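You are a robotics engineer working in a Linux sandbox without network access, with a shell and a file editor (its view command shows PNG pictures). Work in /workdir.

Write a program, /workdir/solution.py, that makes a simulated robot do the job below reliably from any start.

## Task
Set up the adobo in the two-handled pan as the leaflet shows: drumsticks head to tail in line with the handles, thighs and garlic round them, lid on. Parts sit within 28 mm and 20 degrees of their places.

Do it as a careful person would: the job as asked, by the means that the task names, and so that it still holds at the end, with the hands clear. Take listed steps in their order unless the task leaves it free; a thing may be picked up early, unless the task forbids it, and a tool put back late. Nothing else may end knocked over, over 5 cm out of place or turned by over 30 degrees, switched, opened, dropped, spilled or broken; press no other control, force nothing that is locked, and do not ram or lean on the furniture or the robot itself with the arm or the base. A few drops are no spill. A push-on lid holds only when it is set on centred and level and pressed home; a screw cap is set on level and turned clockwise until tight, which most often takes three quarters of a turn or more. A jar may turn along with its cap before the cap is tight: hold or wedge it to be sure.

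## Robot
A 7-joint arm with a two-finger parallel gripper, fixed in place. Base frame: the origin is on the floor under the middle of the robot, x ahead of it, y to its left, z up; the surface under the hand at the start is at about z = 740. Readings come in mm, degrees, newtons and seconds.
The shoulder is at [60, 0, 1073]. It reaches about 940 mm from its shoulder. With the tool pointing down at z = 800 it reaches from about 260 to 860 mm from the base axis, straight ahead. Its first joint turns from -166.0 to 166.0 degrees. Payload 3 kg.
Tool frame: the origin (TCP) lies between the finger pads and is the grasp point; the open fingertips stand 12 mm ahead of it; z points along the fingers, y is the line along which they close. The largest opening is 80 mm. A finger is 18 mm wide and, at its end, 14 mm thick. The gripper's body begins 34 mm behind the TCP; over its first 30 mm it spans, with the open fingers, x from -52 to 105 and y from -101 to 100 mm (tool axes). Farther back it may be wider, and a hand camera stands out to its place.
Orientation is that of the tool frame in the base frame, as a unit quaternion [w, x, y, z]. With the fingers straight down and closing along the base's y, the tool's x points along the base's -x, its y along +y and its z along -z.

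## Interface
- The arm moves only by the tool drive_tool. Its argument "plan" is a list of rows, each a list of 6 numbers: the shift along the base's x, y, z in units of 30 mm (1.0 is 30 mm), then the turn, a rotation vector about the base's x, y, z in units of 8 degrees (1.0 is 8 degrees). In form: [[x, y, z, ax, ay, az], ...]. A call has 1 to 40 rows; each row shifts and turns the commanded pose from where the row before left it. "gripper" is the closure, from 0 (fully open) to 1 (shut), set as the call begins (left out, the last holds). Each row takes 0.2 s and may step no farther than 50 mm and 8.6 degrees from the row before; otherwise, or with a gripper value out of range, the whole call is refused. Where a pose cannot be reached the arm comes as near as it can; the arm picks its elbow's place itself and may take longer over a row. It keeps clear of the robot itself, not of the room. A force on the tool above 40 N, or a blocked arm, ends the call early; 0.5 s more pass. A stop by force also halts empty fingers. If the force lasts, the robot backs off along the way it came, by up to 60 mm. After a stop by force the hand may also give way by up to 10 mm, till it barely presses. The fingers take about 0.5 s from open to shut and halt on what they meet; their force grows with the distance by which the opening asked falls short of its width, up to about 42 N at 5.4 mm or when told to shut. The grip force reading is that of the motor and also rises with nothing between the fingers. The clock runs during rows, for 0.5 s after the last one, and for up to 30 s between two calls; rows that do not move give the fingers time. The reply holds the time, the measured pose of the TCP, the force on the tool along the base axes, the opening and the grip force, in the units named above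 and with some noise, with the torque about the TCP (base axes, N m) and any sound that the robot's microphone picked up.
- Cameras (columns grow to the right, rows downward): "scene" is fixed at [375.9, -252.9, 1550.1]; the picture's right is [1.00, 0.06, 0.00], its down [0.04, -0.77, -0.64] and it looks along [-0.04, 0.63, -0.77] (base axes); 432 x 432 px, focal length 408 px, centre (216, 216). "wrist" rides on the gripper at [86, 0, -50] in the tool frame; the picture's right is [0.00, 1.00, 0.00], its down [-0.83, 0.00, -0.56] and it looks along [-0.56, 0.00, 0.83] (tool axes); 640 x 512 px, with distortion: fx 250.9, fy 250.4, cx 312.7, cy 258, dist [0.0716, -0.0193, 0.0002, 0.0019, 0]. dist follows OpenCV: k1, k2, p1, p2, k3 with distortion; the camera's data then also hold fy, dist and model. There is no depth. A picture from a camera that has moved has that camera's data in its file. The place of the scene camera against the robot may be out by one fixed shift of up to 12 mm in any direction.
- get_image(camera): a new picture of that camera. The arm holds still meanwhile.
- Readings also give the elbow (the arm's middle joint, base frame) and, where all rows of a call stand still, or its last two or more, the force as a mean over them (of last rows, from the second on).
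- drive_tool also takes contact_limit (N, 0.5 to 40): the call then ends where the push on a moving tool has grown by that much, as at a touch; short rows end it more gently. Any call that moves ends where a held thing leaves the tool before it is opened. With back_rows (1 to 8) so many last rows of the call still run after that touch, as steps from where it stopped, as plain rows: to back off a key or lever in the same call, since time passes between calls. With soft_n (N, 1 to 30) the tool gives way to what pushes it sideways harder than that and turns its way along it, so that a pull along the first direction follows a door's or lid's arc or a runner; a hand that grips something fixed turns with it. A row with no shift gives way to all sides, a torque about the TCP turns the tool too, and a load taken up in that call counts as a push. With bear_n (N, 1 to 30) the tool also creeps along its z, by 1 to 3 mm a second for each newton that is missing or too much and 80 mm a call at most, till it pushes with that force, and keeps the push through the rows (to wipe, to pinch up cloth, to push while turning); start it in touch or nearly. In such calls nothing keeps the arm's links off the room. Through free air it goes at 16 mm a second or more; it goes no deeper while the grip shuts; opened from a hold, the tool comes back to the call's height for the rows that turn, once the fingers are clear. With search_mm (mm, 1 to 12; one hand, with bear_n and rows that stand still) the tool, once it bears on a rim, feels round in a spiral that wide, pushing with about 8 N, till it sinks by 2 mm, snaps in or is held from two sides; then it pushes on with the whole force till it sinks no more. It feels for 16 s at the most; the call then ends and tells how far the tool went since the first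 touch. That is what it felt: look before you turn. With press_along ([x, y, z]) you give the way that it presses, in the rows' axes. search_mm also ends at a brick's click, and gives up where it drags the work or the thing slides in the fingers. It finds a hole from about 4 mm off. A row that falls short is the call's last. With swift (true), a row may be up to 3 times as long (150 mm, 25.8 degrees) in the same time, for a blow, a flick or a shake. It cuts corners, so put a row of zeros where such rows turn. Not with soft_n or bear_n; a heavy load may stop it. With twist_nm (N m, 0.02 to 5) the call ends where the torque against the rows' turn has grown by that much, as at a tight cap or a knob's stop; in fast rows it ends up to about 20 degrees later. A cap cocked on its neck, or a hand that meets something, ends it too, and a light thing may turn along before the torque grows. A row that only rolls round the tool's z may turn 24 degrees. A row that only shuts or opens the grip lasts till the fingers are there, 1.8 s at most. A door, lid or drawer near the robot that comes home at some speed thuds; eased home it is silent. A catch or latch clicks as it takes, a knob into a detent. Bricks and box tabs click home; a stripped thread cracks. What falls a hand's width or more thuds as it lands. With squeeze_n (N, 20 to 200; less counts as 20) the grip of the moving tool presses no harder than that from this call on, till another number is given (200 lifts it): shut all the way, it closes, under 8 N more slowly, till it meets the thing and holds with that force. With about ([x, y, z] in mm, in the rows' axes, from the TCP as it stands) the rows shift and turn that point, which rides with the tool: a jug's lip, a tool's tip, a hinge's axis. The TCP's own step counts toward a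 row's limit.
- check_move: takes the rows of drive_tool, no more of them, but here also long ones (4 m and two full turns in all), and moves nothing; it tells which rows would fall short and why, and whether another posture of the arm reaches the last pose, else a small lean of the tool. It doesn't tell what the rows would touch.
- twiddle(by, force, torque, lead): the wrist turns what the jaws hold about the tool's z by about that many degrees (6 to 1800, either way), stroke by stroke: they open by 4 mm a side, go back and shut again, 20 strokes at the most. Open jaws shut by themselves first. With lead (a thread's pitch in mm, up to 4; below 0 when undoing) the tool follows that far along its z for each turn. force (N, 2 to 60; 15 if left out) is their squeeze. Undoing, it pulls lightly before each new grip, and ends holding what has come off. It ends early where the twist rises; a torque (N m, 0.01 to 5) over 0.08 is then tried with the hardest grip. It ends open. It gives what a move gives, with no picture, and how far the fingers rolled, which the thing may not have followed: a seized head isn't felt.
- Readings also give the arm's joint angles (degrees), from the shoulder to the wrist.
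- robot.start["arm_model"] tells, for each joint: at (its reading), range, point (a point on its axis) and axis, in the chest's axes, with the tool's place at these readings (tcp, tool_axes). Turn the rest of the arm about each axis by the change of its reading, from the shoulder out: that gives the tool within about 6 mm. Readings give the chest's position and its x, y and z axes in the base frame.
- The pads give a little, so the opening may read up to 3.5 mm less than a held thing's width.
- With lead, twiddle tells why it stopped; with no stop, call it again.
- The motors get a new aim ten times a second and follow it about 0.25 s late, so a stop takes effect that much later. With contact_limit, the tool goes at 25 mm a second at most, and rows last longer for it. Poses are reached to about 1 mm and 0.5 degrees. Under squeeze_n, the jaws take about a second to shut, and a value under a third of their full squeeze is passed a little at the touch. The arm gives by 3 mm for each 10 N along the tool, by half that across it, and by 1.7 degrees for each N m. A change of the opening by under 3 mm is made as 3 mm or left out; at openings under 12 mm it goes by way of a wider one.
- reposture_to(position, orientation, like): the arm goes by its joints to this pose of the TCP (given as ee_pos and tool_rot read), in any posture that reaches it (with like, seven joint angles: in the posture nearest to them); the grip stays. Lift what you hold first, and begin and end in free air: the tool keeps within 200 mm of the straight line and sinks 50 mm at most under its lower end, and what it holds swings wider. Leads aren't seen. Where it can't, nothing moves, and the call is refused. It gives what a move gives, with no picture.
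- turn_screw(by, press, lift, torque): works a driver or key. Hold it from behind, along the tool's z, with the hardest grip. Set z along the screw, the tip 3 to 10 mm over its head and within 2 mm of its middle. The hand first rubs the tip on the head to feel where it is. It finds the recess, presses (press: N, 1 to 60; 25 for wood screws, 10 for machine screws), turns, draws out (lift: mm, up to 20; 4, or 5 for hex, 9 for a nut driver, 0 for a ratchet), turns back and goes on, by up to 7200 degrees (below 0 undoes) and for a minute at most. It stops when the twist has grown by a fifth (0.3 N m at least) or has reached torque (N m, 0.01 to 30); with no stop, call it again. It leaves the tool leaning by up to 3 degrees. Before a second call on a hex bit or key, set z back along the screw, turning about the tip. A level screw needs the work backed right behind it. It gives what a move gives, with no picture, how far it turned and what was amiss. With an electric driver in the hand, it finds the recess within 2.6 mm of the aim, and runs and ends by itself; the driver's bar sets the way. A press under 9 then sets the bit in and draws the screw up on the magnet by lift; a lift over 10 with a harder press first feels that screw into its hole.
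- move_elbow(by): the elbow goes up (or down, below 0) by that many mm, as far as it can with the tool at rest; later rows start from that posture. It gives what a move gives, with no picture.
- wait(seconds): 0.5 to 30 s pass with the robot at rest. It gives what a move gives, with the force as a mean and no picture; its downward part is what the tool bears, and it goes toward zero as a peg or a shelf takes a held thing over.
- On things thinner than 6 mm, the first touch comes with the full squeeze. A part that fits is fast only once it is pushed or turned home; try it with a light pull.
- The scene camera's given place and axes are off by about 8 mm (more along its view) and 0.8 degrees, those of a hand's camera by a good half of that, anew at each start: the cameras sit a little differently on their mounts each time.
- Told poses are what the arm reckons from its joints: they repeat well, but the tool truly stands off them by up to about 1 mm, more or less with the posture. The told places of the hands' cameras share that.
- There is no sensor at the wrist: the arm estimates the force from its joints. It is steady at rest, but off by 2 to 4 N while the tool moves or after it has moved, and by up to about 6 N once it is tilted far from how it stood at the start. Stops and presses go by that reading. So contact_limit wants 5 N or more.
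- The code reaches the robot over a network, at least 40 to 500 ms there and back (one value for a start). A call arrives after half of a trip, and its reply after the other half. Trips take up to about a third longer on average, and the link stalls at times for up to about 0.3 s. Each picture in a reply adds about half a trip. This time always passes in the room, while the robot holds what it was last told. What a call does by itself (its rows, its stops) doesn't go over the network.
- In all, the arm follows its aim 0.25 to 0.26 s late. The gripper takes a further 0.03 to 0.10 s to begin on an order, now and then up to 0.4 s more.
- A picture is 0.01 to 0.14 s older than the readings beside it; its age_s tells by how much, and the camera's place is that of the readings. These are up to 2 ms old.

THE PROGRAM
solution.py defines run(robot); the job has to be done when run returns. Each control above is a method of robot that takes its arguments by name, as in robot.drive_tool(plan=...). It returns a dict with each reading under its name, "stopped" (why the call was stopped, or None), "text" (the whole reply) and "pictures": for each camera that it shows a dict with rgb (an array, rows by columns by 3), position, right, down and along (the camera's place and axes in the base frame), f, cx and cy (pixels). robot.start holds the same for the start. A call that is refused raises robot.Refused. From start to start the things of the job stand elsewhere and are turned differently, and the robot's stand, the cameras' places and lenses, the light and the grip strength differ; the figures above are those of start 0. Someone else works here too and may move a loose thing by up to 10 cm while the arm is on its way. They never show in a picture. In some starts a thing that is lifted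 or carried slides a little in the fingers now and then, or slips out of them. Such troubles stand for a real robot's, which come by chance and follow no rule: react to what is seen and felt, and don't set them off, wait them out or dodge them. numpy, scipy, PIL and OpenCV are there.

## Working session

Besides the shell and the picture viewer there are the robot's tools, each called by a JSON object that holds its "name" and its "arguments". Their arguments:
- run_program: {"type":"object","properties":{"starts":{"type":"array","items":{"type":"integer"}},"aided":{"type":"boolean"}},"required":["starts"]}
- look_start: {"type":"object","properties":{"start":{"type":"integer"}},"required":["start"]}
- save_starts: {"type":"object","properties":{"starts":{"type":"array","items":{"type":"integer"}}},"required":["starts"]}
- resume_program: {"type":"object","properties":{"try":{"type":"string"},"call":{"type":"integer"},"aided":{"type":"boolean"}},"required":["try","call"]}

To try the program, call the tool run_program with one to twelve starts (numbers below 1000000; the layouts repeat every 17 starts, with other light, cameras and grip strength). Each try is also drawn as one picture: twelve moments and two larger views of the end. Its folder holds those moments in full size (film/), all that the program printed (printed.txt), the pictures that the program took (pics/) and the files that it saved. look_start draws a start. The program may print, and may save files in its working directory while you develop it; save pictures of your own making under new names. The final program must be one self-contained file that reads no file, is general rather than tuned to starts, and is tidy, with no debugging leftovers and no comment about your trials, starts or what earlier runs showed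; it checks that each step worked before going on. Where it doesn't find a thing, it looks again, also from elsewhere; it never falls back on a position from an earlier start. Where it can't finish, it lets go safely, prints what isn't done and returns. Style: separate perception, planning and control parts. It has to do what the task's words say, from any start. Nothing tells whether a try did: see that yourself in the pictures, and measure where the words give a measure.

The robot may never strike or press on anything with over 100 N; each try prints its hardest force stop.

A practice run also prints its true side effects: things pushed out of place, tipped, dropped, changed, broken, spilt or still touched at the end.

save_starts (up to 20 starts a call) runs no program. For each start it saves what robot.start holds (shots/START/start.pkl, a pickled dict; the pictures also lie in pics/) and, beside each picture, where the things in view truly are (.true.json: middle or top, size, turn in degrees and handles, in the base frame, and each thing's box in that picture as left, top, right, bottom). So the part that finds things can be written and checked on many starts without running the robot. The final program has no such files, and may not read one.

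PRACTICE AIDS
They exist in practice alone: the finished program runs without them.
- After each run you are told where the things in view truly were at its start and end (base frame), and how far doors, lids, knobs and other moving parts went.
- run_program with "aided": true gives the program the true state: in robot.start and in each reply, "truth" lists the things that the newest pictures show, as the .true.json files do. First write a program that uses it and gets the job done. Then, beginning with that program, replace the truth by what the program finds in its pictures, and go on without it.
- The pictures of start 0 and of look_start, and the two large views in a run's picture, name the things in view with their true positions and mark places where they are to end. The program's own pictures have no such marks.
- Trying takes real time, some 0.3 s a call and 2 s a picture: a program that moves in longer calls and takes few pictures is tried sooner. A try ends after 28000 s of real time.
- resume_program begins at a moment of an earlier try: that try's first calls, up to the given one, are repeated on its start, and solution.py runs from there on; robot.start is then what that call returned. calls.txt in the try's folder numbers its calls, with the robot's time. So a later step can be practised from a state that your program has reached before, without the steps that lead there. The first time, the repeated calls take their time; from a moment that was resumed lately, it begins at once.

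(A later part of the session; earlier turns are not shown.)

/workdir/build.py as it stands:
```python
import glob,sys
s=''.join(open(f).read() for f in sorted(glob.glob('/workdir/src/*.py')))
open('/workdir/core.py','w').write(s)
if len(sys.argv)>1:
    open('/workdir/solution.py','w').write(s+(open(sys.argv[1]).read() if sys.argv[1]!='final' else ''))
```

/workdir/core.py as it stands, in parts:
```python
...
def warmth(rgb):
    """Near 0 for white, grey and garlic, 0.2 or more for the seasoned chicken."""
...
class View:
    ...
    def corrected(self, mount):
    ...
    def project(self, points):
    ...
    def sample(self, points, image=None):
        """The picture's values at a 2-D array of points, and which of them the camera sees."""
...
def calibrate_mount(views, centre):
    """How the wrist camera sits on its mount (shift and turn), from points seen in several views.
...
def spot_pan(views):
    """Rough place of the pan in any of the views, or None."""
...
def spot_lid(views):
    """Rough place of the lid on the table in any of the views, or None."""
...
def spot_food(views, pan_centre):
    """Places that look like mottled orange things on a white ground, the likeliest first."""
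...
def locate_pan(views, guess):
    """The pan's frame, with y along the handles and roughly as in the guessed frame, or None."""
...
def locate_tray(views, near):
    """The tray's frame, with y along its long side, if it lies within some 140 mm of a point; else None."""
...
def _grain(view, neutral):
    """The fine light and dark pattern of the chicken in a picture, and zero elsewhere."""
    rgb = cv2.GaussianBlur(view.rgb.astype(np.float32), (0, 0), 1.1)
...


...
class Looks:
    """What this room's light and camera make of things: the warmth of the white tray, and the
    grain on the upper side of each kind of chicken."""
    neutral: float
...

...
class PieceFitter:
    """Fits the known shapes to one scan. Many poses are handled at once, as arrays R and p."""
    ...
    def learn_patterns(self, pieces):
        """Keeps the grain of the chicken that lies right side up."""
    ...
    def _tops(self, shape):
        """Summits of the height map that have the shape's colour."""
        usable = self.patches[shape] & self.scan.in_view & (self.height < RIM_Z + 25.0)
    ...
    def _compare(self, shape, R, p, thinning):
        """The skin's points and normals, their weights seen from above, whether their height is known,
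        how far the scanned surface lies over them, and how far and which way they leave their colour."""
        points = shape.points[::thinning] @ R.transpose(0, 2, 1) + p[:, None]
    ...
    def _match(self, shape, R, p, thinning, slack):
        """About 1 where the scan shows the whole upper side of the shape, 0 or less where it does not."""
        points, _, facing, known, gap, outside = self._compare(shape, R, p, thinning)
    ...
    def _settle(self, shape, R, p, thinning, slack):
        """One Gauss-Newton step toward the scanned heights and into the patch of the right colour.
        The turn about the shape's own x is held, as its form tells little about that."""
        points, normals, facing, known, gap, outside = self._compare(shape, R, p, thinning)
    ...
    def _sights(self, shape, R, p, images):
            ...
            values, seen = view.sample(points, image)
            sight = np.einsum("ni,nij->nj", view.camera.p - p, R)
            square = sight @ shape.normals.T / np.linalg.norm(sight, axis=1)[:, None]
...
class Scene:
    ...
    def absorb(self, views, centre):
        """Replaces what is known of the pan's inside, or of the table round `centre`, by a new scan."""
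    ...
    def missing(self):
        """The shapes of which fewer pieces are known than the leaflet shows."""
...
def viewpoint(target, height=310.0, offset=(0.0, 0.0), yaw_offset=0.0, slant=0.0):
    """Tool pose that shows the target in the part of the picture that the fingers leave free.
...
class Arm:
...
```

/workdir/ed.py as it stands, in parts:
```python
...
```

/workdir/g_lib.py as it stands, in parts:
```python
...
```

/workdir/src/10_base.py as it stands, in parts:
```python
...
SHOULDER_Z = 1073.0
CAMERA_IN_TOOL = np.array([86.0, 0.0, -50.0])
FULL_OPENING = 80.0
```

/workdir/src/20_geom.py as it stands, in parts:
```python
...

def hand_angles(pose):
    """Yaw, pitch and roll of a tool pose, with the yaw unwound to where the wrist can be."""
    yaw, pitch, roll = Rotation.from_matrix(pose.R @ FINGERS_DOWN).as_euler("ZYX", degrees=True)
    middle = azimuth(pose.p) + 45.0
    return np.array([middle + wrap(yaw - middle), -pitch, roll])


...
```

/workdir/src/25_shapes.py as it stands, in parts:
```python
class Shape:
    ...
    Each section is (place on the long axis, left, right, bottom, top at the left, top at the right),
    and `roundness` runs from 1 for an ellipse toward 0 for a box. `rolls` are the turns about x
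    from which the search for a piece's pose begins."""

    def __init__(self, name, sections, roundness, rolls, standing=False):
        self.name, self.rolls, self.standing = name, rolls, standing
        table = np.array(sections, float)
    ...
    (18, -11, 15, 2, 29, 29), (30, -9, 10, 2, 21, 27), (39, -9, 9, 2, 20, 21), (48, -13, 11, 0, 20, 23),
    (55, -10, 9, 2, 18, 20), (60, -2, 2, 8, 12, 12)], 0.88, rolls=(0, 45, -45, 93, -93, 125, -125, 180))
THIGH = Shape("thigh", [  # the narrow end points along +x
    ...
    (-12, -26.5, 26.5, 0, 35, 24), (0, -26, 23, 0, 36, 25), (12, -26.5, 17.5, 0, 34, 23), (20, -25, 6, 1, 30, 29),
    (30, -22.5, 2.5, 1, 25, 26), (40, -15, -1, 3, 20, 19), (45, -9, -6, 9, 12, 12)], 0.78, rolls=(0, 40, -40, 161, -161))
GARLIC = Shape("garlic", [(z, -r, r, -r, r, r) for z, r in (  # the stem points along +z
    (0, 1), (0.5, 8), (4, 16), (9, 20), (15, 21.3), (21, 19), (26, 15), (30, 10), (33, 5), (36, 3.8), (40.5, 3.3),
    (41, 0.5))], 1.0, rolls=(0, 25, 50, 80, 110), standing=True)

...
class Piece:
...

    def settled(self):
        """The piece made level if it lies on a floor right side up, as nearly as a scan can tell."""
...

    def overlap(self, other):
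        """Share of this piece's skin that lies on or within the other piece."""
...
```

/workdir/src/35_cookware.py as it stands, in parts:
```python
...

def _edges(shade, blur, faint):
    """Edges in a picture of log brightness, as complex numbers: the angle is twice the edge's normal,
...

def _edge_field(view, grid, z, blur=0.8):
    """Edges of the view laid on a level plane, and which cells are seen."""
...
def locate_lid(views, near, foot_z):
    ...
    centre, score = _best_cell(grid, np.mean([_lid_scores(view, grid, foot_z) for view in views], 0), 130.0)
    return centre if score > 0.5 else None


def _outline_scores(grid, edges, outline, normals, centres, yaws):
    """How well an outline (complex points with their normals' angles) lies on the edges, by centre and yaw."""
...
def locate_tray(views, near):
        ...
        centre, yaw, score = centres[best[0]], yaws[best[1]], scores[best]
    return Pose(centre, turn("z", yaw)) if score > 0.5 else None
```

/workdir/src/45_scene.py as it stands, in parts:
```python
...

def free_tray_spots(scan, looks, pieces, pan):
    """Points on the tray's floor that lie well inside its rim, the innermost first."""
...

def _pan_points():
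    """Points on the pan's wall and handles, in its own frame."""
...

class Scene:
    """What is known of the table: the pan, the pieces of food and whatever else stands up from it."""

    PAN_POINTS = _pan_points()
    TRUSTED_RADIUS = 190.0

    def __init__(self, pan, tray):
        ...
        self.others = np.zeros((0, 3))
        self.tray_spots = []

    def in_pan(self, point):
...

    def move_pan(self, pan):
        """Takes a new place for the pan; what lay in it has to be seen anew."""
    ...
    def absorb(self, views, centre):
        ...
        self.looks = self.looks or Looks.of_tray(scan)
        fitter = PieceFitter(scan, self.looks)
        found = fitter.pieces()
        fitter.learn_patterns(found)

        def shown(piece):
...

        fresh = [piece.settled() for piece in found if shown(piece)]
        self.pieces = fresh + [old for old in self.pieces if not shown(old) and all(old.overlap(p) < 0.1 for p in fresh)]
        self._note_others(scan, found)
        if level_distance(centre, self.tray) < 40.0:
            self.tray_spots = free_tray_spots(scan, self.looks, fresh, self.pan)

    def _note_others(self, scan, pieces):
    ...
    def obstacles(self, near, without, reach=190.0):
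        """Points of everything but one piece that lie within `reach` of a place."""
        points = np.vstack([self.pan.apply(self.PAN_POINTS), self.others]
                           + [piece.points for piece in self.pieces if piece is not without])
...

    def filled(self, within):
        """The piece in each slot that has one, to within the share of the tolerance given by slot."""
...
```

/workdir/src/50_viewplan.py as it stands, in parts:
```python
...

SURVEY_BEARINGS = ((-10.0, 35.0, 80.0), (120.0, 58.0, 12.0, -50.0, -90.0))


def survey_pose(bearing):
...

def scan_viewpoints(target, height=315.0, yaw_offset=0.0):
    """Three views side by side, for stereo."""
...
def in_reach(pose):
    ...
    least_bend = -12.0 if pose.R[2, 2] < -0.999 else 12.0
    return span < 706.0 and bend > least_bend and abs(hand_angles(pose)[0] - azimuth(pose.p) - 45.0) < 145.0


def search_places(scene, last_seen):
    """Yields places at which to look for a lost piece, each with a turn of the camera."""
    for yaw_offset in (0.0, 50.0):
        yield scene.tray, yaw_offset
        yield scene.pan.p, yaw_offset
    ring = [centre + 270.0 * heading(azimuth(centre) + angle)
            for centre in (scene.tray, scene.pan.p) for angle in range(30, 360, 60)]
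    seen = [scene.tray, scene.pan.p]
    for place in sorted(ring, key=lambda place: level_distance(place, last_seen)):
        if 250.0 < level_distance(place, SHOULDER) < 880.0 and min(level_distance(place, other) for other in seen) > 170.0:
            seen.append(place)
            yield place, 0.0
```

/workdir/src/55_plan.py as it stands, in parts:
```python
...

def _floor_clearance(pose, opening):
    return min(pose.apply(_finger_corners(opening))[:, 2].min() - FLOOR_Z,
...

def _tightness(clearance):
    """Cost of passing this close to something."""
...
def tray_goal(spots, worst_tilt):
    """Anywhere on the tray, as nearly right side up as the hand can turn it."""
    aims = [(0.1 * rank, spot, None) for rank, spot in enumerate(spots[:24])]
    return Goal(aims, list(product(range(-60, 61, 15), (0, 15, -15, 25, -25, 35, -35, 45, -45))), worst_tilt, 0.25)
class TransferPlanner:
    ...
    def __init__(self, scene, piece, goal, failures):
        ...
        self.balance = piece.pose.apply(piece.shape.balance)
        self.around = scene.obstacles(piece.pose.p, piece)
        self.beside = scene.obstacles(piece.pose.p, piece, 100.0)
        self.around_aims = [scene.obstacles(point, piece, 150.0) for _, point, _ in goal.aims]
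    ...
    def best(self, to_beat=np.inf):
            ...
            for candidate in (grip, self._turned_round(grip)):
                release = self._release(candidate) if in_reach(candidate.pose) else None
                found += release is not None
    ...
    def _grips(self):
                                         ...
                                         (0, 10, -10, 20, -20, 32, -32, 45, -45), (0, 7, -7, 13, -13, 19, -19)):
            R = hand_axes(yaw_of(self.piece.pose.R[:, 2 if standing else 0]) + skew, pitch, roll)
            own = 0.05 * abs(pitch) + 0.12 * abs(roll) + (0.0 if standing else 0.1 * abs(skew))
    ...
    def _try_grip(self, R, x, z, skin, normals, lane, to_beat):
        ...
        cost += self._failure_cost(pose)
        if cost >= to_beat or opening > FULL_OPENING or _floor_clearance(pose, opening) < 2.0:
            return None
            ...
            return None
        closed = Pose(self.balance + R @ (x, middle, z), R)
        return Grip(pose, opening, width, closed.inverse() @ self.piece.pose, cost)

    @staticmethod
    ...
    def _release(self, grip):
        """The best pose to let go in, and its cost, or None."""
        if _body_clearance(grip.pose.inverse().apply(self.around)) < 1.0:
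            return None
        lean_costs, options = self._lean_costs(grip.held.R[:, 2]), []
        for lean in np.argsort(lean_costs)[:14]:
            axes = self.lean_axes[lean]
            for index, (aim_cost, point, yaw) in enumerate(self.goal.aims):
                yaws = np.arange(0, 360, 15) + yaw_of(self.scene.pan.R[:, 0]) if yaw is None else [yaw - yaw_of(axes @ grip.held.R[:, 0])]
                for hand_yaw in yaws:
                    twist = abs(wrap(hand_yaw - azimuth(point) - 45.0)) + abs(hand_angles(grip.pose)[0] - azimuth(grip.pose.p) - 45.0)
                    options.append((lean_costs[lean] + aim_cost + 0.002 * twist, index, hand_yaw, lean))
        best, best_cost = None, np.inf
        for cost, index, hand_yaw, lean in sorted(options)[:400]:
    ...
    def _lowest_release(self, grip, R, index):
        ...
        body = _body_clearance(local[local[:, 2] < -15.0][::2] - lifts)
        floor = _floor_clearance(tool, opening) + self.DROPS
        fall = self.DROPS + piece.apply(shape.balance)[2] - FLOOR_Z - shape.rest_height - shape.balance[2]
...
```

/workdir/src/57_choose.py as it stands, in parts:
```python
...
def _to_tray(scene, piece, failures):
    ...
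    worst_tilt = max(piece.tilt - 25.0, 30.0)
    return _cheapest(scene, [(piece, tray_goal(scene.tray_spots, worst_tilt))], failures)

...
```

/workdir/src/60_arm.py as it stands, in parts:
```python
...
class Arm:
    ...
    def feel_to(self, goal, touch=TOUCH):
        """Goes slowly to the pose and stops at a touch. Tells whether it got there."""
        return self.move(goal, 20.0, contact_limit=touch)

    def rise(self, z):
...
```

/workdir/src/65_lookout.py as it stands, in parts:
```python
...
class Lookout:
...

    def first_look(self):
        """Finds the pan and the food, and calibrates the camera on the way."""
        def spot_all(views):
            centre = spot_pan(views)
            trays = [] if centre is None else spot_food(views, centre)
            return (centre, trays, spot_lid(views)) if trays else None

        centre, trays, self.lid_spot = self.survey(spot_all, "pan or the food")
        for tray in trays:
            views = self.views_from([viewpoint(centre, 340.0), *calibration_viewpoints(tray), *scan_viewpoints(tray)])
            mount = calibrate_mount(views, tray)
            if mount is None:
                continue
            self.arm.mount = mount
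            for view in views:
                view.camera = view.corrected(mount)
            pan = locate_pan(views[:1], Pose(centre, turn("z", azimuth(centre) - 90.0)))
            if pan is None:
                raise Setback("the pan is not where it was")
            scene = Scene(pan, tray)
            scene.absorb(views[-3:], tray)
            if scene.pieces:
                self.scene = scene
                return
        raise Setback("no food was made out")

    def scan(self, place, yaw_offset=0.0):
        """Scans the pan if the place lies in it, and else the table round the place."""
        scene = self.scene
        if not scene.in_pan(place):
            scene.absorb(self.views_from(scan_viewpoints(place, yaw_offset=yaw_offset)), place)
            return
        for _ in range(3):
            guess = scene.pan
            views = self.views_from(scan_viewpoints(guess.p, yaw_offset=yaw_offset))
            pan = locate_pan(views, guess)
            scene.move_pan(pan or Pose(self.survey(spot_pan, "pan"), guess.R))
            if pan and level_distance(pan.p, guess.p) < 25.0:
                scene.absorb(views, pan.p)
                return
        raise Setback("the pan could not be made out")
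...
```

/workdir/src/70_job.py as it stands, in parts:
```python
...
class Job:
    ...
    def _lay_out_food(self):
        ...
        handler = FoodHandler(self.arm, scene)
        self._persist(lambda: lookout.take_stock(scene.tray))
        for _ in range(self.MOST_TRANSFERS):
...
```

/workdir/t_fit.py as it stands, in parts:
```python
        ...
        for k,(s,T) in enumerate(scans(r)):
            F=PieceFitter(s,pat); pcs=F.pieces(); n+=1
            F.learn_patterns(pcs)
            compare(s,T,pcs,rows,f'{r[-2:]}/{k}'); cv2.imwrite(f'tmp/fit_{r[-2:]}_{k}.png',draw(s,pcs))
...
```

```bash
cd /workdir; cp -r src src_bak_ctx4; cat > src/40_pieces.py <<'EOF'


# ======================================================================================
# Perception: the pieces of food
# ======================================================================================

@dataclass
class Looks:
    """What this room's light and camera make of things: the warmth of the white tray, and the
    grain on the upper side of each kind of chicken."""
    neutral: float
    patterns: dict = field(default_factory=dict)

    @classmethod
    def of_tray(cls, scan):
        colours = scan.colour[scan.in_view & (scan.height < FLOOR_Z + 7.0)]
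        palest = colours[colours.min(1) >= np.percentile(colours.min(1), 80)]
        return cls(float(np.clip(np.median(warmth(palest)), -0.04, 0.08)))


class ShapeFitter:
    """Compares one shape with the heights of a scan, within the patches that have its colour.
    Many poses are handled at once, as arrays R and p."""

    def __init__(self, scan, shape, coloured):
        self.scan, self.grid, self.shape = scan, scan.grid, shape
        self.height = cv2.GaussianBlur(ndimage.median_filter(scan.height, 3), (0, 0), 0.7)
        self.patch = coloured & (self.height > FLOOR_Z + 7.0)
        distance = cv2.GaussianBlur(ndimage.distance_transform_edt(~self.patch), (0, 0), 1.0)
        self.outside = np.dstack([distance * self.grid.cell, *np.gradient(distance)[::-1]])
        self.random = np.random.default_rng(0)

    def tops(self):
        """Summits of the height map that have the shape's colour."""
        usable = self.patch & self.scan.in_view & (self.height < RIM_Z + 25.0)
        mound = cv2.GaussianBlur(np.where(usable, self.height - FLOOR_Z, 0.0), (0, 0), 3.5)
        solid = cv2.GaussianBlur((usable & self.scan.known).astype(float), (0, 0), 5.0)
        summits = (mound >= ndimage.maximum_filter(mound, footprint=disc(9))) & (mound > 17.0) & (solid > 0.3)
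        cells = sorted(zip(*np.nonzero(summits)), key=lambda cell: -solid[cell])[:12]
        return [np.array([self.grid.x[cell], self.grid.y[cell], self.height[cell]]) for cell in cells]

    def _hung_from(self, top, R):
        """Where the shape's middle is in each attitude if its crown lies at that summit."""
        skin = self.shape.points[::4] @ R.transpose(0, 2, 1)
        crown = np.exp((skin[..., 2] - skin[..., 2].max(1, keepdims=True)) / 3.0)
        return top - (skin * crown[..., None]).sum(1) / crown.sum(1)[:, None] - 2.0 * UP

    def _compare(self, R, p, thinning):
        """The skin's points and normals, their weights seen from above, whether their height is known,
        how far the scanned surface lies over them, and how far and which way they leave their colour."""
        points = self.shape.points[::thinning] @ R.transpose(0, 2, 1) + p[:, None]
        normals = self.shape.normals[::thinning] @ R.transpose(0, 2, 1)
        row, column, inside = self.grid.index(points)
        facing = np.where(normals[..., 2] > 0.2, normals[..., 2], 0.0)
        facing *= (inside & self.scan.in_view[row, column]) / facing.sum(1, keepdims=True)
        gap = (self.height[row, column] - points[..., 2]) * np.maximum(normals[..., 2], 0.2)
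        return points, normals, facing, self.scan.known[row, column], gap, self.outside[row, column]

    def _match(self, R, p, thinning, slack):
        """About 1 where the scan shows the whole upper side of the shape, 0 or less where it does not."""
        points, _, facing, known, gap, outside = self._compare(R, p, thinning)
        close = np.exp(-0.5 * (gap / slack) ** 2)
        merit = np.where(known, close - (1 - close) * np.where(gap < 0, 1.0, 0.4), 0.5 * close)
        merit = np.where(outside[..., 0] > slack, np.where(gap > 3 * slack, -0.3, -1.0), merit)
        sunk = np.maximum(TABLE_Z - 1.0 - points[..., 2].min(1), 0.0)
        return (merit * facing).sum(1) - 0.03 * sunk

    def _settle(self, R, p, thinning, slack, stiffness):
        """One Gauss-Newton step toward the scanned heights and into the patch of the right colour.
        `stiffness` holds back the turns about the shape's own axes."""
        points, normals, facing, known, gap, outside = self._compare(R, p, thinning)
        ways = np.concatenate([normals, np.dstack([outside[..., 1:], np.zeros_like(gap)])], 1)
        misses = np.concatenate([gap, -outside[..., 0]], 1)
        strays = (facing > 0) * (outside[..., 0] > 1) * facing.max(1, keepdims=True)
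        weights = np.concatenate([facing * np.where(known, 1.0, 0.15), 0.5 * strays], 1)
        weights = weights / (1 + (misses / (1.5 * slack)) ** 2) ** 2
        slopes = np.concatenate([ways, np.cross(np.tile(points - p[:, None], (1, 2, 1)), ways) @ R], -1)
        weighted = (slopes * weights[..., None]).transpose(0, 2, 1)
        step = np.linalg.solve(weighted @ slopes + np.diag([0.007] * 3 + stiffness), weighted @ misses[..., None])[..., 0]
        return R @ Rotation.from_rotvec(step[:, 3:]).as_matrix(), p + step[:, :3]


def _grain(view, neutral):
    """The fine light and dark pattern of the chicken in a picture, and zero elsewhere."""
    rgb = cv2.GaussianBlur(view.rgb.astype(np.float32), (0, 0), 1.1)
    meat = (cv2.GaussianBlur(warmth(rgb), (0, 0), 1.5) > neutral + 0.07).astype(np.float32)
    meat = cv2.erode(cv2.morphologyEx(meat, cv2.MORPH_CLOSE, disc(2)), disc(1))
    shade = np.log(rgb[..., 1] + 12)
    around = cv2.GaussianBlur(shade * meat, (0, 0), 4.0) / (cv2.GaussianBlur(meat, (0, 0), 4.0) + 1e-3)
    return ((shade - around) * meat).clip(-0.3, 0.3)


class ChickenFitter(ShapeFitter):
    """The form of a piece of chicken tells little about its roll; that comes from its grain."""

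    ROLLS = {DRUMSTICK: (0, 45, -45, 93, -93, 125, -125, 180), THIGH: (0, 40, -40, 161, -161)}

    def __init__(self, scan, shape, coloured, looks):
        super().__init__(scan, shape, coloured)
        self.patterns = looks.patterns
        self.grains = [_grain(view, looks.neutral) for view in scan.views]

    def fit(self, top):
        """The piece with its crown near that summit and how well it fits, or None."""
        angles = np.array(list(product(range(0, 360, 20), (0, 20, -20, 45, -45), self.ROLLS[self.shape])))
        R, roll = Rotation.from_euler("ZYX", angles, degrees=True).as_matrix(), angles[:, 2]
        p = self._hung_from(top, R)
        for keep, thinning, rounds, slack in ((20, 8, 3, 7.0), (4, 3, 7, 3.5)):
            best = self._best_of_each(roll, self._match(R, p, 4, slack), keep)
            R, p, roll = R[best], p[best], roll[best]
            for _ in range(rounds):
                R, p = self._settle(R, p, thinning, slack, [1e6, 3.0, 3.0])
        match = self._match(R, p, 1, 2.5)
        rivals = [k for k in self._best_of_each(roll, match, 1) if match[k] > max(0.3, match.max() - 0.25)]
        if not rivals:
            return None
        merit, R, p = max((self._polish(R[k], p[k]) for k in rivals), key=lambda fit: fit[0])
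        match = float(self._match(R[None], p[None], 1, 2.5)[0])
        return (Piece(self.shape, Pose(p, R), match), merit) if match > 0.45 else None

    def learn_pattern(self, pieces):
        """Keeps the grain of the pieces that lie right side up, unless it is known."""
        poses = [piece.pose for piece in pieces if piece.shape is self.shape and piece.tilt < 15.0 and piece.match > 0.7]
        if poses and self.shape not in self.patterns:
            grain, weight = self._grain_at(np.array([q.R for q in poses]), np.array([q.p for q in poses]))
            self.patterns[self.shape] = np.average(grain, 0, weight) * np.minimum(3 * weight.max(0), 1)

    @staticmethod
    def _best_of_each(groups, merit, count):
        order = np.argsort(-merit)
        return np.concatenate([order[groups[order] == group][:count] for group in np.unique(groups)])

    def _polish(self, R, p):
        """Random search near a pose for the best agreement in both form and grain."""
        for spread in (1.5, 1.2, 0.8, 0.5):
            steps = np.vstack([np.zeros(6), self.random.normal(0, spread, (23, 6))])
            Rs, ps = R @ from_rotvec(steps[:, 3:] * (4.0, 1.0, 1.2)), p + steps[:, :3] * (1.0, 1.0, 0.5)
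            merit = self._match(Rs, ps, 2, 2.5) + self._grain_bonus(Rs, ps) + 0.05 * (Rs[:, 2, 2] > 0.96)
            R, p = Rs[merit.argmax()], ps[merit.argmax()]
        return merit.max(), R, p

    def _grain_bonus(self, R, p):
        if self.shape not in self.patterns:
            return 0.0
        grain, weight = self._grain_at(R, p)
        expected = 0.6 * self.patterns[self.shape]
        return 0.2 * (weight * expected * (2 * grain - expected)).sum(1) / (0.4 * (expected ** 2).sum())

    def _grain_at(self, R, p):
        """The grain that the views show at the skin's points, and how squarely they see them."""
        points = self.shape.points @ R.transpose(0, 2, 1) + p[:, None]
        total, weight = 0.0, 1e-6
        for view, grain in zip(self.scan.views, self.grains):
            values, seen = view.sample(points, grain)
            share = np.maximum(unit(np.einsum("ni,nij->nj", view.camera.p - p, R)) @ self.shape.normals.T - 0.35, 0.0) * seen
            total, weight = total + values * share, weight + share
        return total / weight, weight / len(self.grains)


def _fine_edges(view):
    """The edges in a picture, thinned to their crests, as the two parts of a complex number."""
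    slope = _slopes(np.log(view.rgb.astype(np.float32) + 12), 0.9)
    power = (np.abs(slope) ** 2).sum(-1)
    edges = (slope ** 2).sum(-1) / (0.5 * power + cv2.GaussianBlur(power, (0, 0), 2.0) + 0.012 ** 2)
    return np.dstack([edges.real, edges.imag]).astype(np.float32)


class GarlicFitter(ShapeFitter):
    """A bulb is nearly round, so the way it lies comes from the edges of bulb and stem in the pictures.
    Its poses are arrays of middles `p` and of the directions in which the stem points."""

    PROFILE = np.unique(np.column_stack([np.hypot(*GARLIC.skin[:, :2].T), GARLIC.skin[:, 2]]).round(2), axis=0)
    RING = np.exp(2j * np.pi * np.arange(32) / 32)[:, None]

    def __init__(self, scan, coloured):
        super().__init__(scan, GARLIC, coloured)
        self.edges = [_fine_edges(view) for view in scan.views]
        self.cosines = np.linspace(-1.0, 1.0, 81)
        bulb = self.PROFILE[self.PROFILE[:, 1] < 11.0]
        self.outermost = bulb[(np.column_stack([np.sqrt(1 - self.cosines ** 2), self.cosines]) @ bulb.T).argmax(1)]

    def fit(self, top):
        """The bulb near that summit and how well it fits, or None. Most often it stands upright on a floor."""
        for search, least_match in ((self._standing, 0.46), (self._lying, 0.4)):
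            p, stem = search(top)
            outline, _, match = self._cues(p[None], stem[None])[:, 0]
            if match > least_match and outline > 0.3:
                return Piece(GARLIC, Pose(p, self._axes(stem)), float(match)), match
        return None

    def _standing(self, top):
        p = np.vstack([Grid(top, 9.0, 1.0).points(floor + GARLIC.rest_height).reshape(-1, 3) for floor in (FLOOR_Z, TABLE_Z)])
        return p[self._merit(p, np.tile(UP, (len(p), 1))).argmax()], UP

    def _lying(self, top):
        """Random search from many attitudes, which narrows down to the best of them."""
        stems = np.array([turn("z", yaw) @ turn("y", tilt) @ UP for yaw_count, tilt in (
            (1, 0), (6, 25), (9, 50), (12, 75), (12, 105), (6, 135)) for yaw in np.arange(yaw_count) * 360 / yaw_count])
        R = self._axes(stems)
        p = self._hung_from(top, R)
        for _ in range(3):
            R, p = self._settle(R, p, 4, 7.0, [1e6] * 3)
        for tries, shift, swing, keep in ((16, 2.5, 0.12, 16), (24, 2.0, 0.12, 8), (32, 1.5, 0.1, 5),
                                          (40, 1.0, 0.08, 3), (48, 0.7, 0.06, 2), (48, 0.5, 0.04, 1)):
            steps = self.random.normal(size=(len(p), tries, 6))
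            steps[:, 0] = 0.0
            swung = unit(stems[:, None] + swing * steps[..., 3:])
            shifted = p[:, None] + shift * steps[..., :3] + 4.0 * (swung - stems[:, None])
            merit = self._merit(shifted.reshape(-1, 3), swung.reshape(-1, 3)).reshape(len(p), tries)
            best = np.argsort(-merit.max(1))[:keep]
            p, stems = (tried[best, merit.argmax(1)[best]] for tried in (shifted, swung))
        return p[0], stems[0]

    @staticmethod
    def _axes(stems):
        x = unit(np.cross((0.0, 1.0, 0.001), stems))
        return np.stack([x, np.cross(stems, x), stems], -1)

    def _merit(self, p, stems):
        downward = np.column_stack([-np.hypot(stems[:, 0], stems[:, 1]), stems[:, 2]])
        sunk = np.maximum(TABLE_Z + 1.0 - p[:, 2] - (downward @ self.PROFILE.T).min(1), 0.0)
        return np.array([1.0, 0.8, 0.5]) @ self._cues(p, stems) - 0.03 * sunk

    def _cues(self, p, stems):
        """How well the bulb's outline, the stem's edges and the heights show, for each pose."""
        shown = np.mean([[cue(view, edges, p[:, None], stems[:, None]) for cue in (self._outline_shown, self._stem_shown)]
                         for view, edges in zip(self.scan.views, self.edges)], 0)
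        return np.vstack([shown, self._match(self._axes(stems), p, 3, 3.5)])

    def _outline_shown(self, view, edges, p, stem):
        sight = unit(view.camera.p - p)
        side = unit(np.cross(sight, stem + 1e-4))
        normals = self.RING.real * side + self.RING.imag * np.cross(side, sight)
        cosines = (normals * stem).sum(-1, keepdims=True)
        radius, level = (np.interp(cosines, self.cosines, column) for column in self.outermost.T)
        points = p + level * stem + radius * unit(normals - cosines * stem)
        return self._edge_along(view, edges, points, np.cross(sight, normals)).mean(1)

    def _stem_shown(self, view, edges, p, stem):
        """Counts the rim of the stem's end and its two sides, as far as the bulb does not hide them."""
        sight = unit(view.camera.p - p)
        side, facing = unit(np.cross(sight, stem + 1e-4)), (sight * stem).sum(-1)
        spokes = self.RING[::3].real * side + self.RING[::3].imag * np.cross(side, stem)
        levels, offsets = np.array(list(product((14.0, 16.5, 19.0), (3.7, -3.7)))).T[..., None]
        sides = p + levels * stem + offsets * side
        points = np.concatenate([p + 20.3 * stem + 3.5 * spokes, sides], 1)
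        runs = np.concatenate([np.cross(stem, spokes), np.broadcast_to(stem, sides.shape)], 1)
        weights = np.concatenate([(facing > 0.15) | ((spokes * sight).sum(-1) > 0),
                                  np.sqrt(1 - facing ** 2) * np.ones(len(levels))], 1)
        from_bulb = points - (p - 4.0 * stem)
        weights *= ((from_bulb * sight).sum(-1) > 0) | (np.linalg.norm(np.cross(from_bulb, sight), axis=-1) > 18.5)
        return ((self._edge_along(view, edges, points, runs) - 0.1) * weights).sum(1) / spokes.shape[1]

    @staticmethod
    def _edge_along(view, edges, points, runs):
        """How clearly the picture shows an edge at the points that runs the given way."""
        found, seen = view.sample(points, edges)
        run = (view.project(points + runs) - view.project(points)) @ (1, 1j)
        return -(found @ (1, 1j) * np.exp(-2j * np.angle(run))).real * seen


def find_pieces(scan, looks):
    """The pieces that a scan shows, the surest first."""
    tint = cv2.GaussianBlur(warmth(scan.colour), (0, 0), 1.0) - looks.neutral
    chicken = [ChickenFitter(scan, shape, ndimage.binary_closing(tint > 0.075, disc(2)), looks) for shape in (DRUMSTICK, THIGH)]
    fits = filter(None, (fitter.fit(top) for fitter in (*chicken, GarlicFitter(scan, tint < 0.11)) for top in fitter.tops()))
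    pieces = []
    for piece, _ in sorted(fits, key=lambda fit: -fit[1] * len(fit[0].shape.points)):
        if all(max(piece.overlap(other), other.overlap(piece)) < 0.2 for other in pieces):
            pieces.append(piece)
    for fitter in chicken:
        fitter.learn_pattern(pieces)
    return pieces
EOF
python3 - <<'EOF'
from ed import *
cut('src/35_cookware.py','def _edges(shade','def _edge_field','''def _slopes(shade, blur):
    """Slopes of lightness and of tint in a picture of log brightness, as complex numbers."""
    channels = cv2.GaussianBlur(np.dstack([shade.mean(-1), 2 * (shade[..., 0] - shade[..., 2])]), (0, 0), blur)
    return np.gradient(channels, axis=1) + 1j * np.gradient(channels, axis=0)


def _edges(shade, blur, faint):
    """Edges as complex numbers: the angle is twice the edge's normal, and the length nears 1 where
    the slope is well over `faint`."""
    slope = _slopes(shade, blur)
    return (slope ** 2).sum(-1) / ((np.abs(slope) ** 2).sum(-1) + faint ** 2)


''')
sub('src/35_cookware.py','if score > 0.5 else None\n\n\ndef _outline','if score > 0.5 else None\n\n\ndef _outline')
sub('src/35_cookware.py','Pose(centre, turn("z", yaw)) if score > 0.5','Pose(centre, turn("z", yaw)) if score > 0.65')
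sub('src/25_shapes.py','''    and `roundness` runs from 1 for an ellipse toward 0 for a box. `rolls` are the turns about x
    from which the search for a piece's pose begins."""

    def __init__(self, name, sections, roundness, rolls, standing=False):
        self.name, self.rolls, self.standing = name, rolls, standing''','''    and `roundness` runs from 1 for an ellipse toward 0 for a box. `grip_skew` is the turn from x
    at which the pads lie flat on its sides."""

    def __init__(self, name, sections, roundness, grip_skew=0.0, standing=False):
        self.name, self.grip_skew, self.standing = name, grip_skew, standing''')
sub('src/25_shapes.py','0.88, rolls=(0, 45, -45, 93, -93, 125, -125, 180))','0.88, grip_skew=-1.0)')
sub('src/25_shapes.py','0.78, rolls=(0, 40, -40, 161, -161))','0.78, grip_skew=-7.0)')
sub('src/25_shapes.py','1.0, rolls=(0, 25, 50, 80, 110), standing=True)','1.0, standing=True)')
sub('src/45_scene.py','''        fitter = PieceFitter(scan, self.looks)
        found = fitter.pieces()
        fitter.learn_patterns(found)
''','''        found = find_pieces(scan, self.looks)
''')
EOF
python3 build.py
cat > g_test.py <<'EOF'
from g_lib import *
import sys,time
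t0=time.time();rows=[]
for t in TAGS[int(sys.argv[1])::2]:
    tag,s,n,c,tilt=case(t); tint=cv2.GaussianBlur(warmth(s.colour),(0,0),1.0)-n; F=GarlicFitter(s,tint<0.11); tops=F.tops()
    if not tops: print(t,'no top'); continue
    top=min(tops,key=lambda q:level_distance(q,c)); r=F.fit(top)
    if r is None:
        print(t,tilt,'NONE',[ (lambda p,a:(F._cues(p[None],a[None])[:,0].round(2),round(np.degrees(np.arccos(a[2])))))(*f(top)) for f in (F._standing,F._lying)]); continue
    pc=r[0]; q=F._cues(pc.pose.p[None],pc.pose.R[None,:,2])[:,0]; rows.append((pc.tilt,*q))
    if pc.tilt>1 or (tilt or 0)>5 or abs(pc.pose.p[2]-764.5)>2.5 or level_distance(pc.pose.p,c)>4: print(t,tilt,'->',round(pc.tilt),(pc.pose.p-c).round(),'z',round(pc.pose.p[2]),q.round(2))
rows=np.array(rows); print('time',(time.time()-t0)/len(rows),np.percentile(rows[rows[:,0]<1],[0,5,50],axis=0).round(2)[:,1:].tolist())
EOF
(OMP_NUM_THREADS=1 python3 g_test.py 0 > tmp/o0.txt & OMP_NUM_THREADS=1 python3 g_test.py 1 >tmp/o1.txt; wait); cat tmp/o0.txt tmp/o1.txt | sort
```

```text
17_6_0 110 -> 110 [-0.  0. -0.] z 762 [0.6  0.45 0.92]
17_7_0 110 -> 111 [-0.  0.  0.] z 762 [0.61 0.29 0.86]
17_7_1 110 -> 115 [-2.  0. -1.] z 761 [0.54 0.49 0.77]
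19_7_1 110 -> 113 [0. 0. 3.] z 765 [0.56 0.27 0.7 ]
22_6_0 110 -> 114 [0. 0. 2.] z 764 [0.62 0.16 0.58]
22_7_1 110 -> 112 [-1.  1.  1.] z 763 [0.5  0.53 0.81]
26_6_0 42 -> 39 [-1. -0. -0.] z 769 [0.67 0.44 0.79]
26_7_0 44 -> 41 [-1. -0.  0.] z 769 [0.65 0.42 0.8 ]
26_7_1 38 -> 27 [ 0. -2. -1.] z 787 [0.42 0.47 0.67]
28_6_0 69 -> 59 [ 0. -1.  1.] z 768 [0.61 0.48 0.85]
28_7_0 69 -> 60 [-1. -1. -1.] z 766 [0.58 0.48 0.94]
32_6_0 110 -> 114 [-1. -1.  2.] z 764 [0.54 0.6  0.86]
32_7_1 101 -> 105 [-1.  0.  3.] z 767 [0.6  0.5  0.72]
33_6_0 59 -> 63 [ 0. -1.  2.] z 770 [0.59 0.65 0.72]
33_7_0 59 -> 63 [-0. -0.  1.] z 769 [0.58 0.62 0.97]
33_7_1 34 -> 28 [-7.  1.  1.] z 791 [0.7  0.08 0.62]
36_66_1_p66 None -> 0 [-8.  4.  6.] z 764 [0.77 0.62 0.84]
36_77_0_t71 None -> 69 [-2.  0.  1.] z 767 [0.52 0.43 0.89]
37_40_1_t84 None -> 116 [-0. 10. -2.] z 762 [0.65 0.1  0.73]
37_49_0_t103 None -> 112 [0. 0. 0.] z 762 [0.61 0.2  0.77]
37_59_0_p46 None -> 0 [-11.   1.   1.] z 764 [0.68 0.15 0.65]
38_43_0_p51 None -> 0 [-8. -0.  2.] z 764 [0.71 0.39 0.81]
38_60_1_p56 None -> 0 [-8. -2.  4.] z 764 [0.71 0.27 0.85]
44_36_0_p52 None -> 0 [-5.  6.  2.] z 764 [0.68 0.41 0.8 ]
44_57_0_p56 None -> 0 [-5.  5.  2.] z 764 [0.67 0.32 0.68]
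45_36_0_p47 None -> 0 [3. 8. 2.] z 764 [0.67 0.28 0.8 ]
46_102_0_p25 None -> 0 [-2.  6.  2.] z 764 [0.72 0.58 0.7 ]
46_106_0_p42 None -> 0 [-10.   2.   3.] z 764 [0.72 0.59 0.59]
46_87_0_t107 None -> 112 [-0.  2. -0.] z 760 [0.51 0.3  0.83]
46_90_0_p44 None -> 0 [-8. -1.  4.] z 764 [0.7  0.51 0.71]
46_94_0_p0 None -> 0 [0. 5. 1.] z 764 [0.72 0.56 0.72]
46_97_0_p46 None -> 0 [-8.  2.  4.] z 764 [0.7  0.55 0.82]
time 0.254145341760972 [[0.42, 0.09, 0.61], [0.5, 0.15, 0.69], [0.67, 0.27, 0.81]]
time 0.2633432409037714 [[0.32, 0.02, 0.54], [0.51, 0.08, 0.67], [0.69, 0.3, 0.81]]
```

```bash
cd /workdir; python3 - <<'EOF'
from ed import *
cut('src/45_scene.py','def free_tray_spots','def _pan_points','')
sub('src/45_scene.py','''class Scene:
    """What is known of the table: the pan, the pieces of food and whatever else stands up from it."""

    PAN_POINTS = _pan_points()
    TRUSTED_RADIUS = 190.0
''','''def _tray_points():
    """Points on the tray's rim, in its own frame."""
    rings = [(tray_outline(inset, 3.0)[0], z) for inset, z in ((0.0, TRAY_RIM_Z), (4.5, TRAY_RIM_Z), (8.5, FLOOR_Z + 6.0))]
    return np.vstack([np.column_stack([ring.real, ring.imag, np.full(len(ring), z)]) for ring, z in rings])


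class Scene:
    """What is known of the table: the pan, the tray, the pieces of food and whatever else stands up from it."""

    PAN_POINTS = _pan_points()
    TRAY_POINTS = _tray_points()
''')
sub('src/45_scene.py','        self.tray_spots = []\n','')
sub('src/45_scene.py','''    def move_pan(self, pan):''','''    def on_tray(self, point):
        return bool((np.abs(self.tray.inverse().apply(point)[:2]) < np.array(TRAY_SIZE) / 2).all())

    def floor_under(self, point):
        return FLOOR_Z if self.in_pan(point) or self.on_tray(point) else TABLE_Z

    def move_tray(self, tray):
        """Takes a new place for the tray; what lay on it has to be seen anew if that is another one."""
        if level_distance(tray.p, self.tray.p) > 5.0 or abs(tray.R[:, 0] @ self.tray.R[:, 1]) > 0.04:
            self.pieces = [piece for piece in self.pieces if not self.on_tray(piece.pose.p)]
            self.tray = tray

    def move_pan(self, pan):''')
sub('src/45_scene.py','''        fresh = [piece.settled() for piece in found if shown(piece)]''','''        fresh = [piece.settled(self.floor_under(piece.pose.p)) for piece in found if shown(piece)]''')
sub('src/45_scene.py','''        if level_distance(centre, self.tray) < 40.0:
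            self.tray_spots = free_tray_spots(scan, self.looks, fresh, self.pan)
''','')
sub('src/45_scene.py','''np.vstack([self.pan.apply(self.PAN_POINTS), self.others]''','''np.vstack([self.pan.apply(self.PAN_POINTS), self.tray.apply(self.TRAY_POINTS), self.others]''')
sub('src/45_scene.py','''    def filled(self, within):''','''    def tray_spots(self, without):
        """Places on the tray, the one with the most room round it first."""
        spots = self.tray.apply([(x, y, 0.0) for x in (-50, 0, 50) for y in range(-105, 106, 35)])
        return sorted(spots, key=lambda spot: -np.linalg.norm(self.obstacles(spot, without)[:, :2] - spot[:2], axis=1).min())

    def filled(self, within):''')
cut('src/25_shapes.py','    def settled(self):','    def overlap','''    def settled(self, floor_z):
        """The piece made level if it lies on the floor right side up, as nearly as a scan can tell."""
        rest = floor_z + self.shape.rest_height
        if self.tilt > 17.0 or not -7.0 < self.pose.p[2] - rest < 3.0:
            return self
        return replace(self, pose=Pose(at_height(self.pose.p, rest), turn("z", yaw_of(self.pose.R[:, 0]))))

''')
sub('src/57_choose.py','tray_goal(scene.tray_spots, worst_tilt)','tray_goal(scene.tray_spots(piece), worst_tilt)')
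sub('src/55_plan.py','enumerate(spots[:24])','enumerate(spots)')
cut('src/50_viewplan.py','def search_places',None,'''def search_places(scene, last_seen):
    """Yields scans in which to look for a lost piece, as (place, height, turn of the camera): first the
    tray and the pan, then these once more from elsewhere, then the table round them."""
    def nearest_first(scans):
        return sorted(scans, key=lambda scan: level_distance(scan[0], last_seen))

    centres = (scene.tray.p, scene.pan.p)
    yield from nearest_first((centre, SCAN_HEIGHT, 0.0) for centre in centres)
    yield from nearest_first([(scene.tray.apply((0.0, y, 0.0)), 260.0, 0.0) for y in (-85.0, 85.0)]
                             + [(scene.pan.p, SCAN_HEIGHT, 50.0)])
    seen = list(centres)
    ring = [(centre + 270.0 * heading(azimuth(centre) + angle), SCAN_HEIGHT, 0.0)
            for centre in centres for angle in range(30, 360, 60)]
    for scan in nearest_first(ring):
        if 250.0 < level_distance(scan[0], SHOULDER) < 880.0 and min(level_distance(scan[0], place) for place in seen) > 170.0:
            seen.append(scan[0])
            yield scan
''')
sub('src/50_viewplan.py','def scan_viewpoints(target, height=315.0,','def scan_viewpoints(target, height=SCAN_HEIGHT,')
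sub('src/50_viewplan.py','-50.0, -90.0))\n','-50.0, -90.0))\nSCAN_HEIGHT = 315.0\n')
# planner
sub('src/55_plan.py','''                release = self._release(candidate) if in_reach(candidate.pose) else None''','''                release = self._release(candidate) if self._is_feasible(candidate) else None''')
sub('src/55_plan.py','''        if _body_clearance(grip.pose.inverse().apply(self.around)) < 1.0:
            return None
        lean_costs, options = self._lean_costs(grip.held.R[:, 2]), []
        for lean in np.argsort(lean_costs)[:14]:
            axes = self.lean_axes[lean]
            for index, (aim_cost, point, yaw) in enumerate(self.goal.aims):
                yaws = np.arange(0, 360, 15) + yaw_of(self.scene.pan.R[:, 0]) if yaw is None else [yaw - yaw_of(axes @ grip.held.R[:, 0])]
                for hand_yaw in yaws:
                    twist = abs(wrap(hand_yaw - azimuth(point) - 45.0)) + abs(hand_angles(grip.pose)[0] - azimuth(grip.pose.p) - 45.0)
                    options.append((lean_costs[lean] + aim_cost + 0.002 * twist, index, hand_yaw, lean))
''','''        lean_costs, options = self._lean_costs(grip.held.R[:, 2]), []
        any_yaw = np.arange(0, 360, 15) + yaw_of(self.scene.pan.R[:, 0])
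        grip_twist = abs(wrist_twist(hand_angles(grip.pose)[0], grip.pose.p))
        for lean, (index, (aim_cost, point, yaw)) in product(np.argsort(lean_costs)[:14], enumerate(self.goal.aims)):
            yaws = any_yaw if yaw is None else np.array([yaw - yaw_of(self.lean_axes[lean] @ grip.held.R[:, 0])])
            costs = lean_costs[lean] + aim_cost + 0.002 * (grip_twist + np.abs(wrist_twist(yaws, point)))
            options += [(cost, index, hand_yaw, lean) for cost, hand_yaw in zip(costs, yaws)]
''')
sub('src/55_plan.py','''    @staticmethod
    def _turned_round(grip):''','''    def _is_feasible(self, grip):
        return (in_reach(grip.pose) and _body_height(grip.pose) > 3.0
                and _body_clearance(grip.pose.inverse().apply(self.around)) > 1.0)

    @staticmethod
    def _turned_round(grip):''')
cut('src/55_plan.py','def _floor_clearance','def _tightness','''def _finger_height(pose, opening):
    return pose.apply(_finger_corners(opening))[:, 2].min() - FLOOR_Z


def _body_height(pose):
    return pose.apply(BODY_CORNERS)[:, 2].min() - TRAY_RIM_Z


''')
sub('src/55_plan.py','_floor_clearance(pose, opening) < 2.0','_finger_height(pose, opening) < 2.0')
sub('src/55_plan.py','floor = _floor_clearance(tool, opening) + self.DROPS','floor = min(_finger_height(tool, opening), _body_height(tool)) + self.DROPS')
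sub('src/55_plan.py','''            R = hand_axes(yaw_of(self.piece.pose.R[:, 2 if standing else 0]) + skew, pitch, roll)''','''            R = hand_axes(self.square_yaw + skew, pitch, roll)''')
sub('src/55_plan.py','''        self.around = scene.obstacles(piece.pose.p, piece)
''','''        self.square_yaw = yaw_of(piece.pose.R[:, 2 if piece.shape.standing else 0]) + piece.shape.grip_skew * piece.pose.R[2, 2]
        self.around = scene.obstacles(piece.pose.p, piece)
''')
sub('src/55_plan.py','''        closed = Pose(self.balance + R @ (x, middle, z), R)
        return Grip(pose, opening, width, closed.inverse() @ self.piece.pose, cost)
''','''        return Grip(pose, opening, width, self._held(Pose(self.balance + R @ (x, middle, z), R)), cost)

    def _held(self, closed):
        """The piece in the tool frame; the closing pads turn a long piece half way square to them."""
        skew = wrap(2 * (hand_angles(closed)[0] - self.square_yaw)) / 2
        squared = turn("z", 0.0 if self.piece.shape.standing else -skew / 2)
        return Pose(closed.p, squared @ closed.R).inverse() @ self.piece.pose
''')
sub('src/20_geom.py','''def hand_angles(pose):
    """Yaw, pitch and roll of a tool pose, with the yaw unwound to where the wrist can be."""
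    yaw, pitch, roll = Rotation.from_matrix(pose.R @ FINGERS_DOWN).as_euler("ZYX", degrees=True)
    middle = azimuth(pose.p) + 45.0
    return np.array([middle + wrap(yaw - middle), -pitch, roll])
''','''def wrist_twist(yaw, point):
    """How far the last joint is from the middle of its range with the hand at that yaw and place."""
    return wrap(yaw - azimuth(point) - WRIST_MIDDLE)


def hand_angles(pose):
    """Yaw, pitch and roll of a tool pose, with the yaw unwound to where the wrist can be."""
    yaw, pitch, roll = Rotation.from_matrix(pose.R @ FINGERS_DOWN).as_euler("ZYX", degrees=True)
    return np.array([azimuth(pose.p) + WRIST_MIDDLE + wrist_twist(yaw, pose.p), -pitch, roll])
''')
sub('src/10_base.py','CAMERA_IN_TOOL =','WRIST_MIDDLE = 45.0                 # the hand\'s yaw against the arm in the middle of its range\nCAMERA_IN_TOOL =')
sub('src/50_viewplan.py','abs(hand_angles(pose)[0] - azimuth(pose.p) - 45.0) < 145.0','abs(wrist_twist(hand_angles(pose)[0], pose.p)) < 145.0')
# arm
sub('src/60_arm.py','''        """Goes slowly to the pose and stops at a touch. Tells whether it got there."""
        return self.move(goal, 20.0, contact_limit=touch)
''','''        """Goes slowly to the pose, creeping at the end, and stops at a touch. Tells whether it got there."""
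        way = goal.p - self.pose.p
        if np.linalg.norm(way) > 40.0:
            self.move(goal.shifted(-30.0 * unit(way)), 20.0, contact_limit=touch)
            if self.reading["stopped"]:
                return False
        return self.move(goal, 2.5, contact_limit=touch)
''')
EOF
cat src/65_lookout.py | sed -n 30,60p >/dev/null; echo ok
```

```text
ok
```

```bash
cd /workdir; python3 - <<'EOF'
from ed import *
cut('src/65_lookout.py','    def first_look(self):',None,'''    def first_look(self):
        """Finds the pan, the tray and the food, and calibrates the camera on the way."""
        def spot_all(views):
            centre = spot_pan(views)
            places = [] if centre is None else spot_food(views, centre)
            return (centre, places, spot_lid(views)) if places else None

        centre, places, self.lid_spot = self.survey(spot_all, "pan or the food")
        for place in places:
            views = self.views_from([viewpoint(centre, 340.0), *calibration_viewpoints(place), *scan_viewpoints(place)])
            mount = calibrate_mount(views, place)
            if mount is None:
                continue
            self.arm.mount = mount
            for view in views:
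                view.camera = view.corrected(mount)
            pan = locate_pan(views[:1], Pose(centre, turn("z", azimuth(centre) - 90.0)))
            if pan is None:
                raise Setback("the pan is not where it was")
            tray = locate_tray(views[-3:], place)
            if tray:
                self.scene = Scene(pan, tray)
                self.scene.absorb(views[-3:], place)
                return
        raise Setback("the tray was not made out")

    def scan(self, place, height=SCAN_HEIGHT, yaw_offset=0.0):
        """Scans the pan if the place lies in it, and else the table round the place."""
        scene = self.scene
        if not scene.in_pan(place):
            views = self.views_from(scan_viewpoints(place, height, yaw_offset))
            scene.move_tray(locate_tray(views, scene.tray.p) or scene.tray)
            scene.absorb(views, place)
            return
        for _ in range(3):
            guess = scene.pan
            views = self.views_from(scan_viewpoints(guess.p, height, yaw_offset))
            pan = locate_pan(views, guess)
            scene.move_pan(pan or Pose(self.survey(spot_pan, "pan"), guess.R))
            if pan and level_distance(pan.p, guess.p) < 25.0:
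                scene.absorb(views, pan.p)
                return
        raise Setback("the pan could not be made out")

    def take_stock(self, last_seen):
        """Scans one place after another until every piece is accounted for, or no place is left."""
        for scan in search_places(self.scene, last_seen):
            if not self.scene.missing():
                return
            self.scan(*scan)
''')
sub('src/70_job.py','lookout.take_stock(scene.tray))','lookout.take_stock(scene.tray.p))')
sub('t_fit.py','F=PieceFitter(s,pat); pcs=F.pieces(); n+=1\n            F.learn_patterns(pcs)','pcs=find_pieces(s,pat); n+=1')
EOF
python3 build.py; time python3 t_fit.py
```

```text
011_start17 0.033
011_start19 0.012
19/1 WRONG thigh drumstick [ 54.  132.3  -0.2   5.7  -7.8 -18.2   0.6 106.7] 0.65
011_start22 -0.021
011_start26 -0.002
26/5 off drumstick [171. 134.   2.   0.  -1.   9.] 0.7
011_start28 -0.002
28/4 off drumstick [171. 137.  -1.  -3.  -0.  -2.] 0.76
011_start30 0.003
011_start32 0.04
011_start33 -0.003
33/7 off garlic [ 34. 162.  -4.   2.  -9.   0.] 0.67
drumstick True 85 tilt err [1.8 4.3] xy [0.8 1.8] z [-1.7 -0.2  1.2] yaw [-2.5 -0.8  1.1] match [0.5  0.73 0.83]
drumstick False 44 tilt err [ 1.5 25.7] xy [1.2 2.7] z [-2.6 -0.5  1.8] yaw [-2.6  0.8  3.8] match [0.56 0.57 0.73]
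thigh True 53 tilt err [2.5 4.6] xy [0.9 2.1] z [-2.2 -1.3  0.4] yaw [-1.3  0.7  2.8] match [0.63 0.76 0.85]
thigh False 6 tilt err [1.8 3.2] xy [1.2 3.4] z [0.  0.9 2.6] yaw [-7.7 -5.1 -4.5] match [0.78 0.79 0.81]
garlic True 23 tilt err [0. 0.] xy [0.9 1.9] z [0.5 0.5 0.5] yaw [0. 0. 0.] match [0.66 0.7  0.8 ]
garlic False 16 tilt err [ 3.9 39.8] xy [0.8 2.5] z [-3.1  0.5  2.8] yaw [0. 0. 0.] match [0.58 0.65 0.8 ]
3.3848883286118507
real	3m38.364s
user	3m29.798s
sys	0m7.860s
```

```bash
cd /workdir; python3 build.py devtail.py; python3 -c "import solution"; cat lg.py gl.py; ls runs | tail -5; cat ev.py | head -30
```

```text
"""short view of run logs: lg.py 013 -> unusual lines + last pan scan"""
import sys,glob,re
for f in sorted(glob.glob(f'/workdir/runs/{sys.argv[1]}*/log.txt'),key=lambda f:int(re.search(r'start(\d+)',f)[1])):
    L=open(f).read().split('\n'); print('==',f.split('/')[3],'plans',sum(l.startswith('PLAN') for l in L),[l for l in L if l.startswith('real')])
    for i,l in enumerate(L):
        if (l.startswith('>>') and 'laid out' not in l) or l.startswith('reposture') or (l.startswith('   !') and not L[i-1].startswith('   closed') or 'left the' in l): print('  ',i,re.sub('; the commanded pose now.*?got','',l)[:210])
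    P=[l for l in L if l.startswith('scan') and ' pan ' in l]
    if P: print('   fits',re.findall(r'fit(\d\.\d+)',P[-1]))
"""gl.py run [from-regex] : compact log from first match"""
import sys,re
L=open(f'/workdir/runs/{sys.argv[1]}/log.txt').read().split('\n')
k=next(i for i,l in enumerate(L) if re.search(sys.argv[2],l)) if len(sys.argv)>2 else 0
n=int(sys.argv[3]) if len(sys.argv)>3 else 999
keep=sys.argv[4] if len(sys.argv)>4 else 'dtg'
for l in ([L[0]] if k else [])+L[k:k+n]:
    l=re.sub(r'the force on the tool changed.*?got','touch',l); l=re.sub(r'\[[-\d\., ]{35,}\] \[\]','',l)
    if l.startswith('scan'):
        l=re.sub(r' [dt]\[[^\]]*fit0\.[0-4]\d\]','',l); l=re.sub(r' \[\d[^\]]*\] -?\d+\.\d others',' o',l,count=1)
        for c in 'dtg':
            if c not in keep: l=re.sub(rf' {c}\([^\)]*\)','',l)
    if l.startswith('   over') and 'False' in l: continue
    print(re.sub(r'\s+',' ',l).replace('-0.','0').replace('Looking again: ',''))
013_start43
013_start44
013_start45
013_start46
013_start47cat: ev.py: No such file or directory
```

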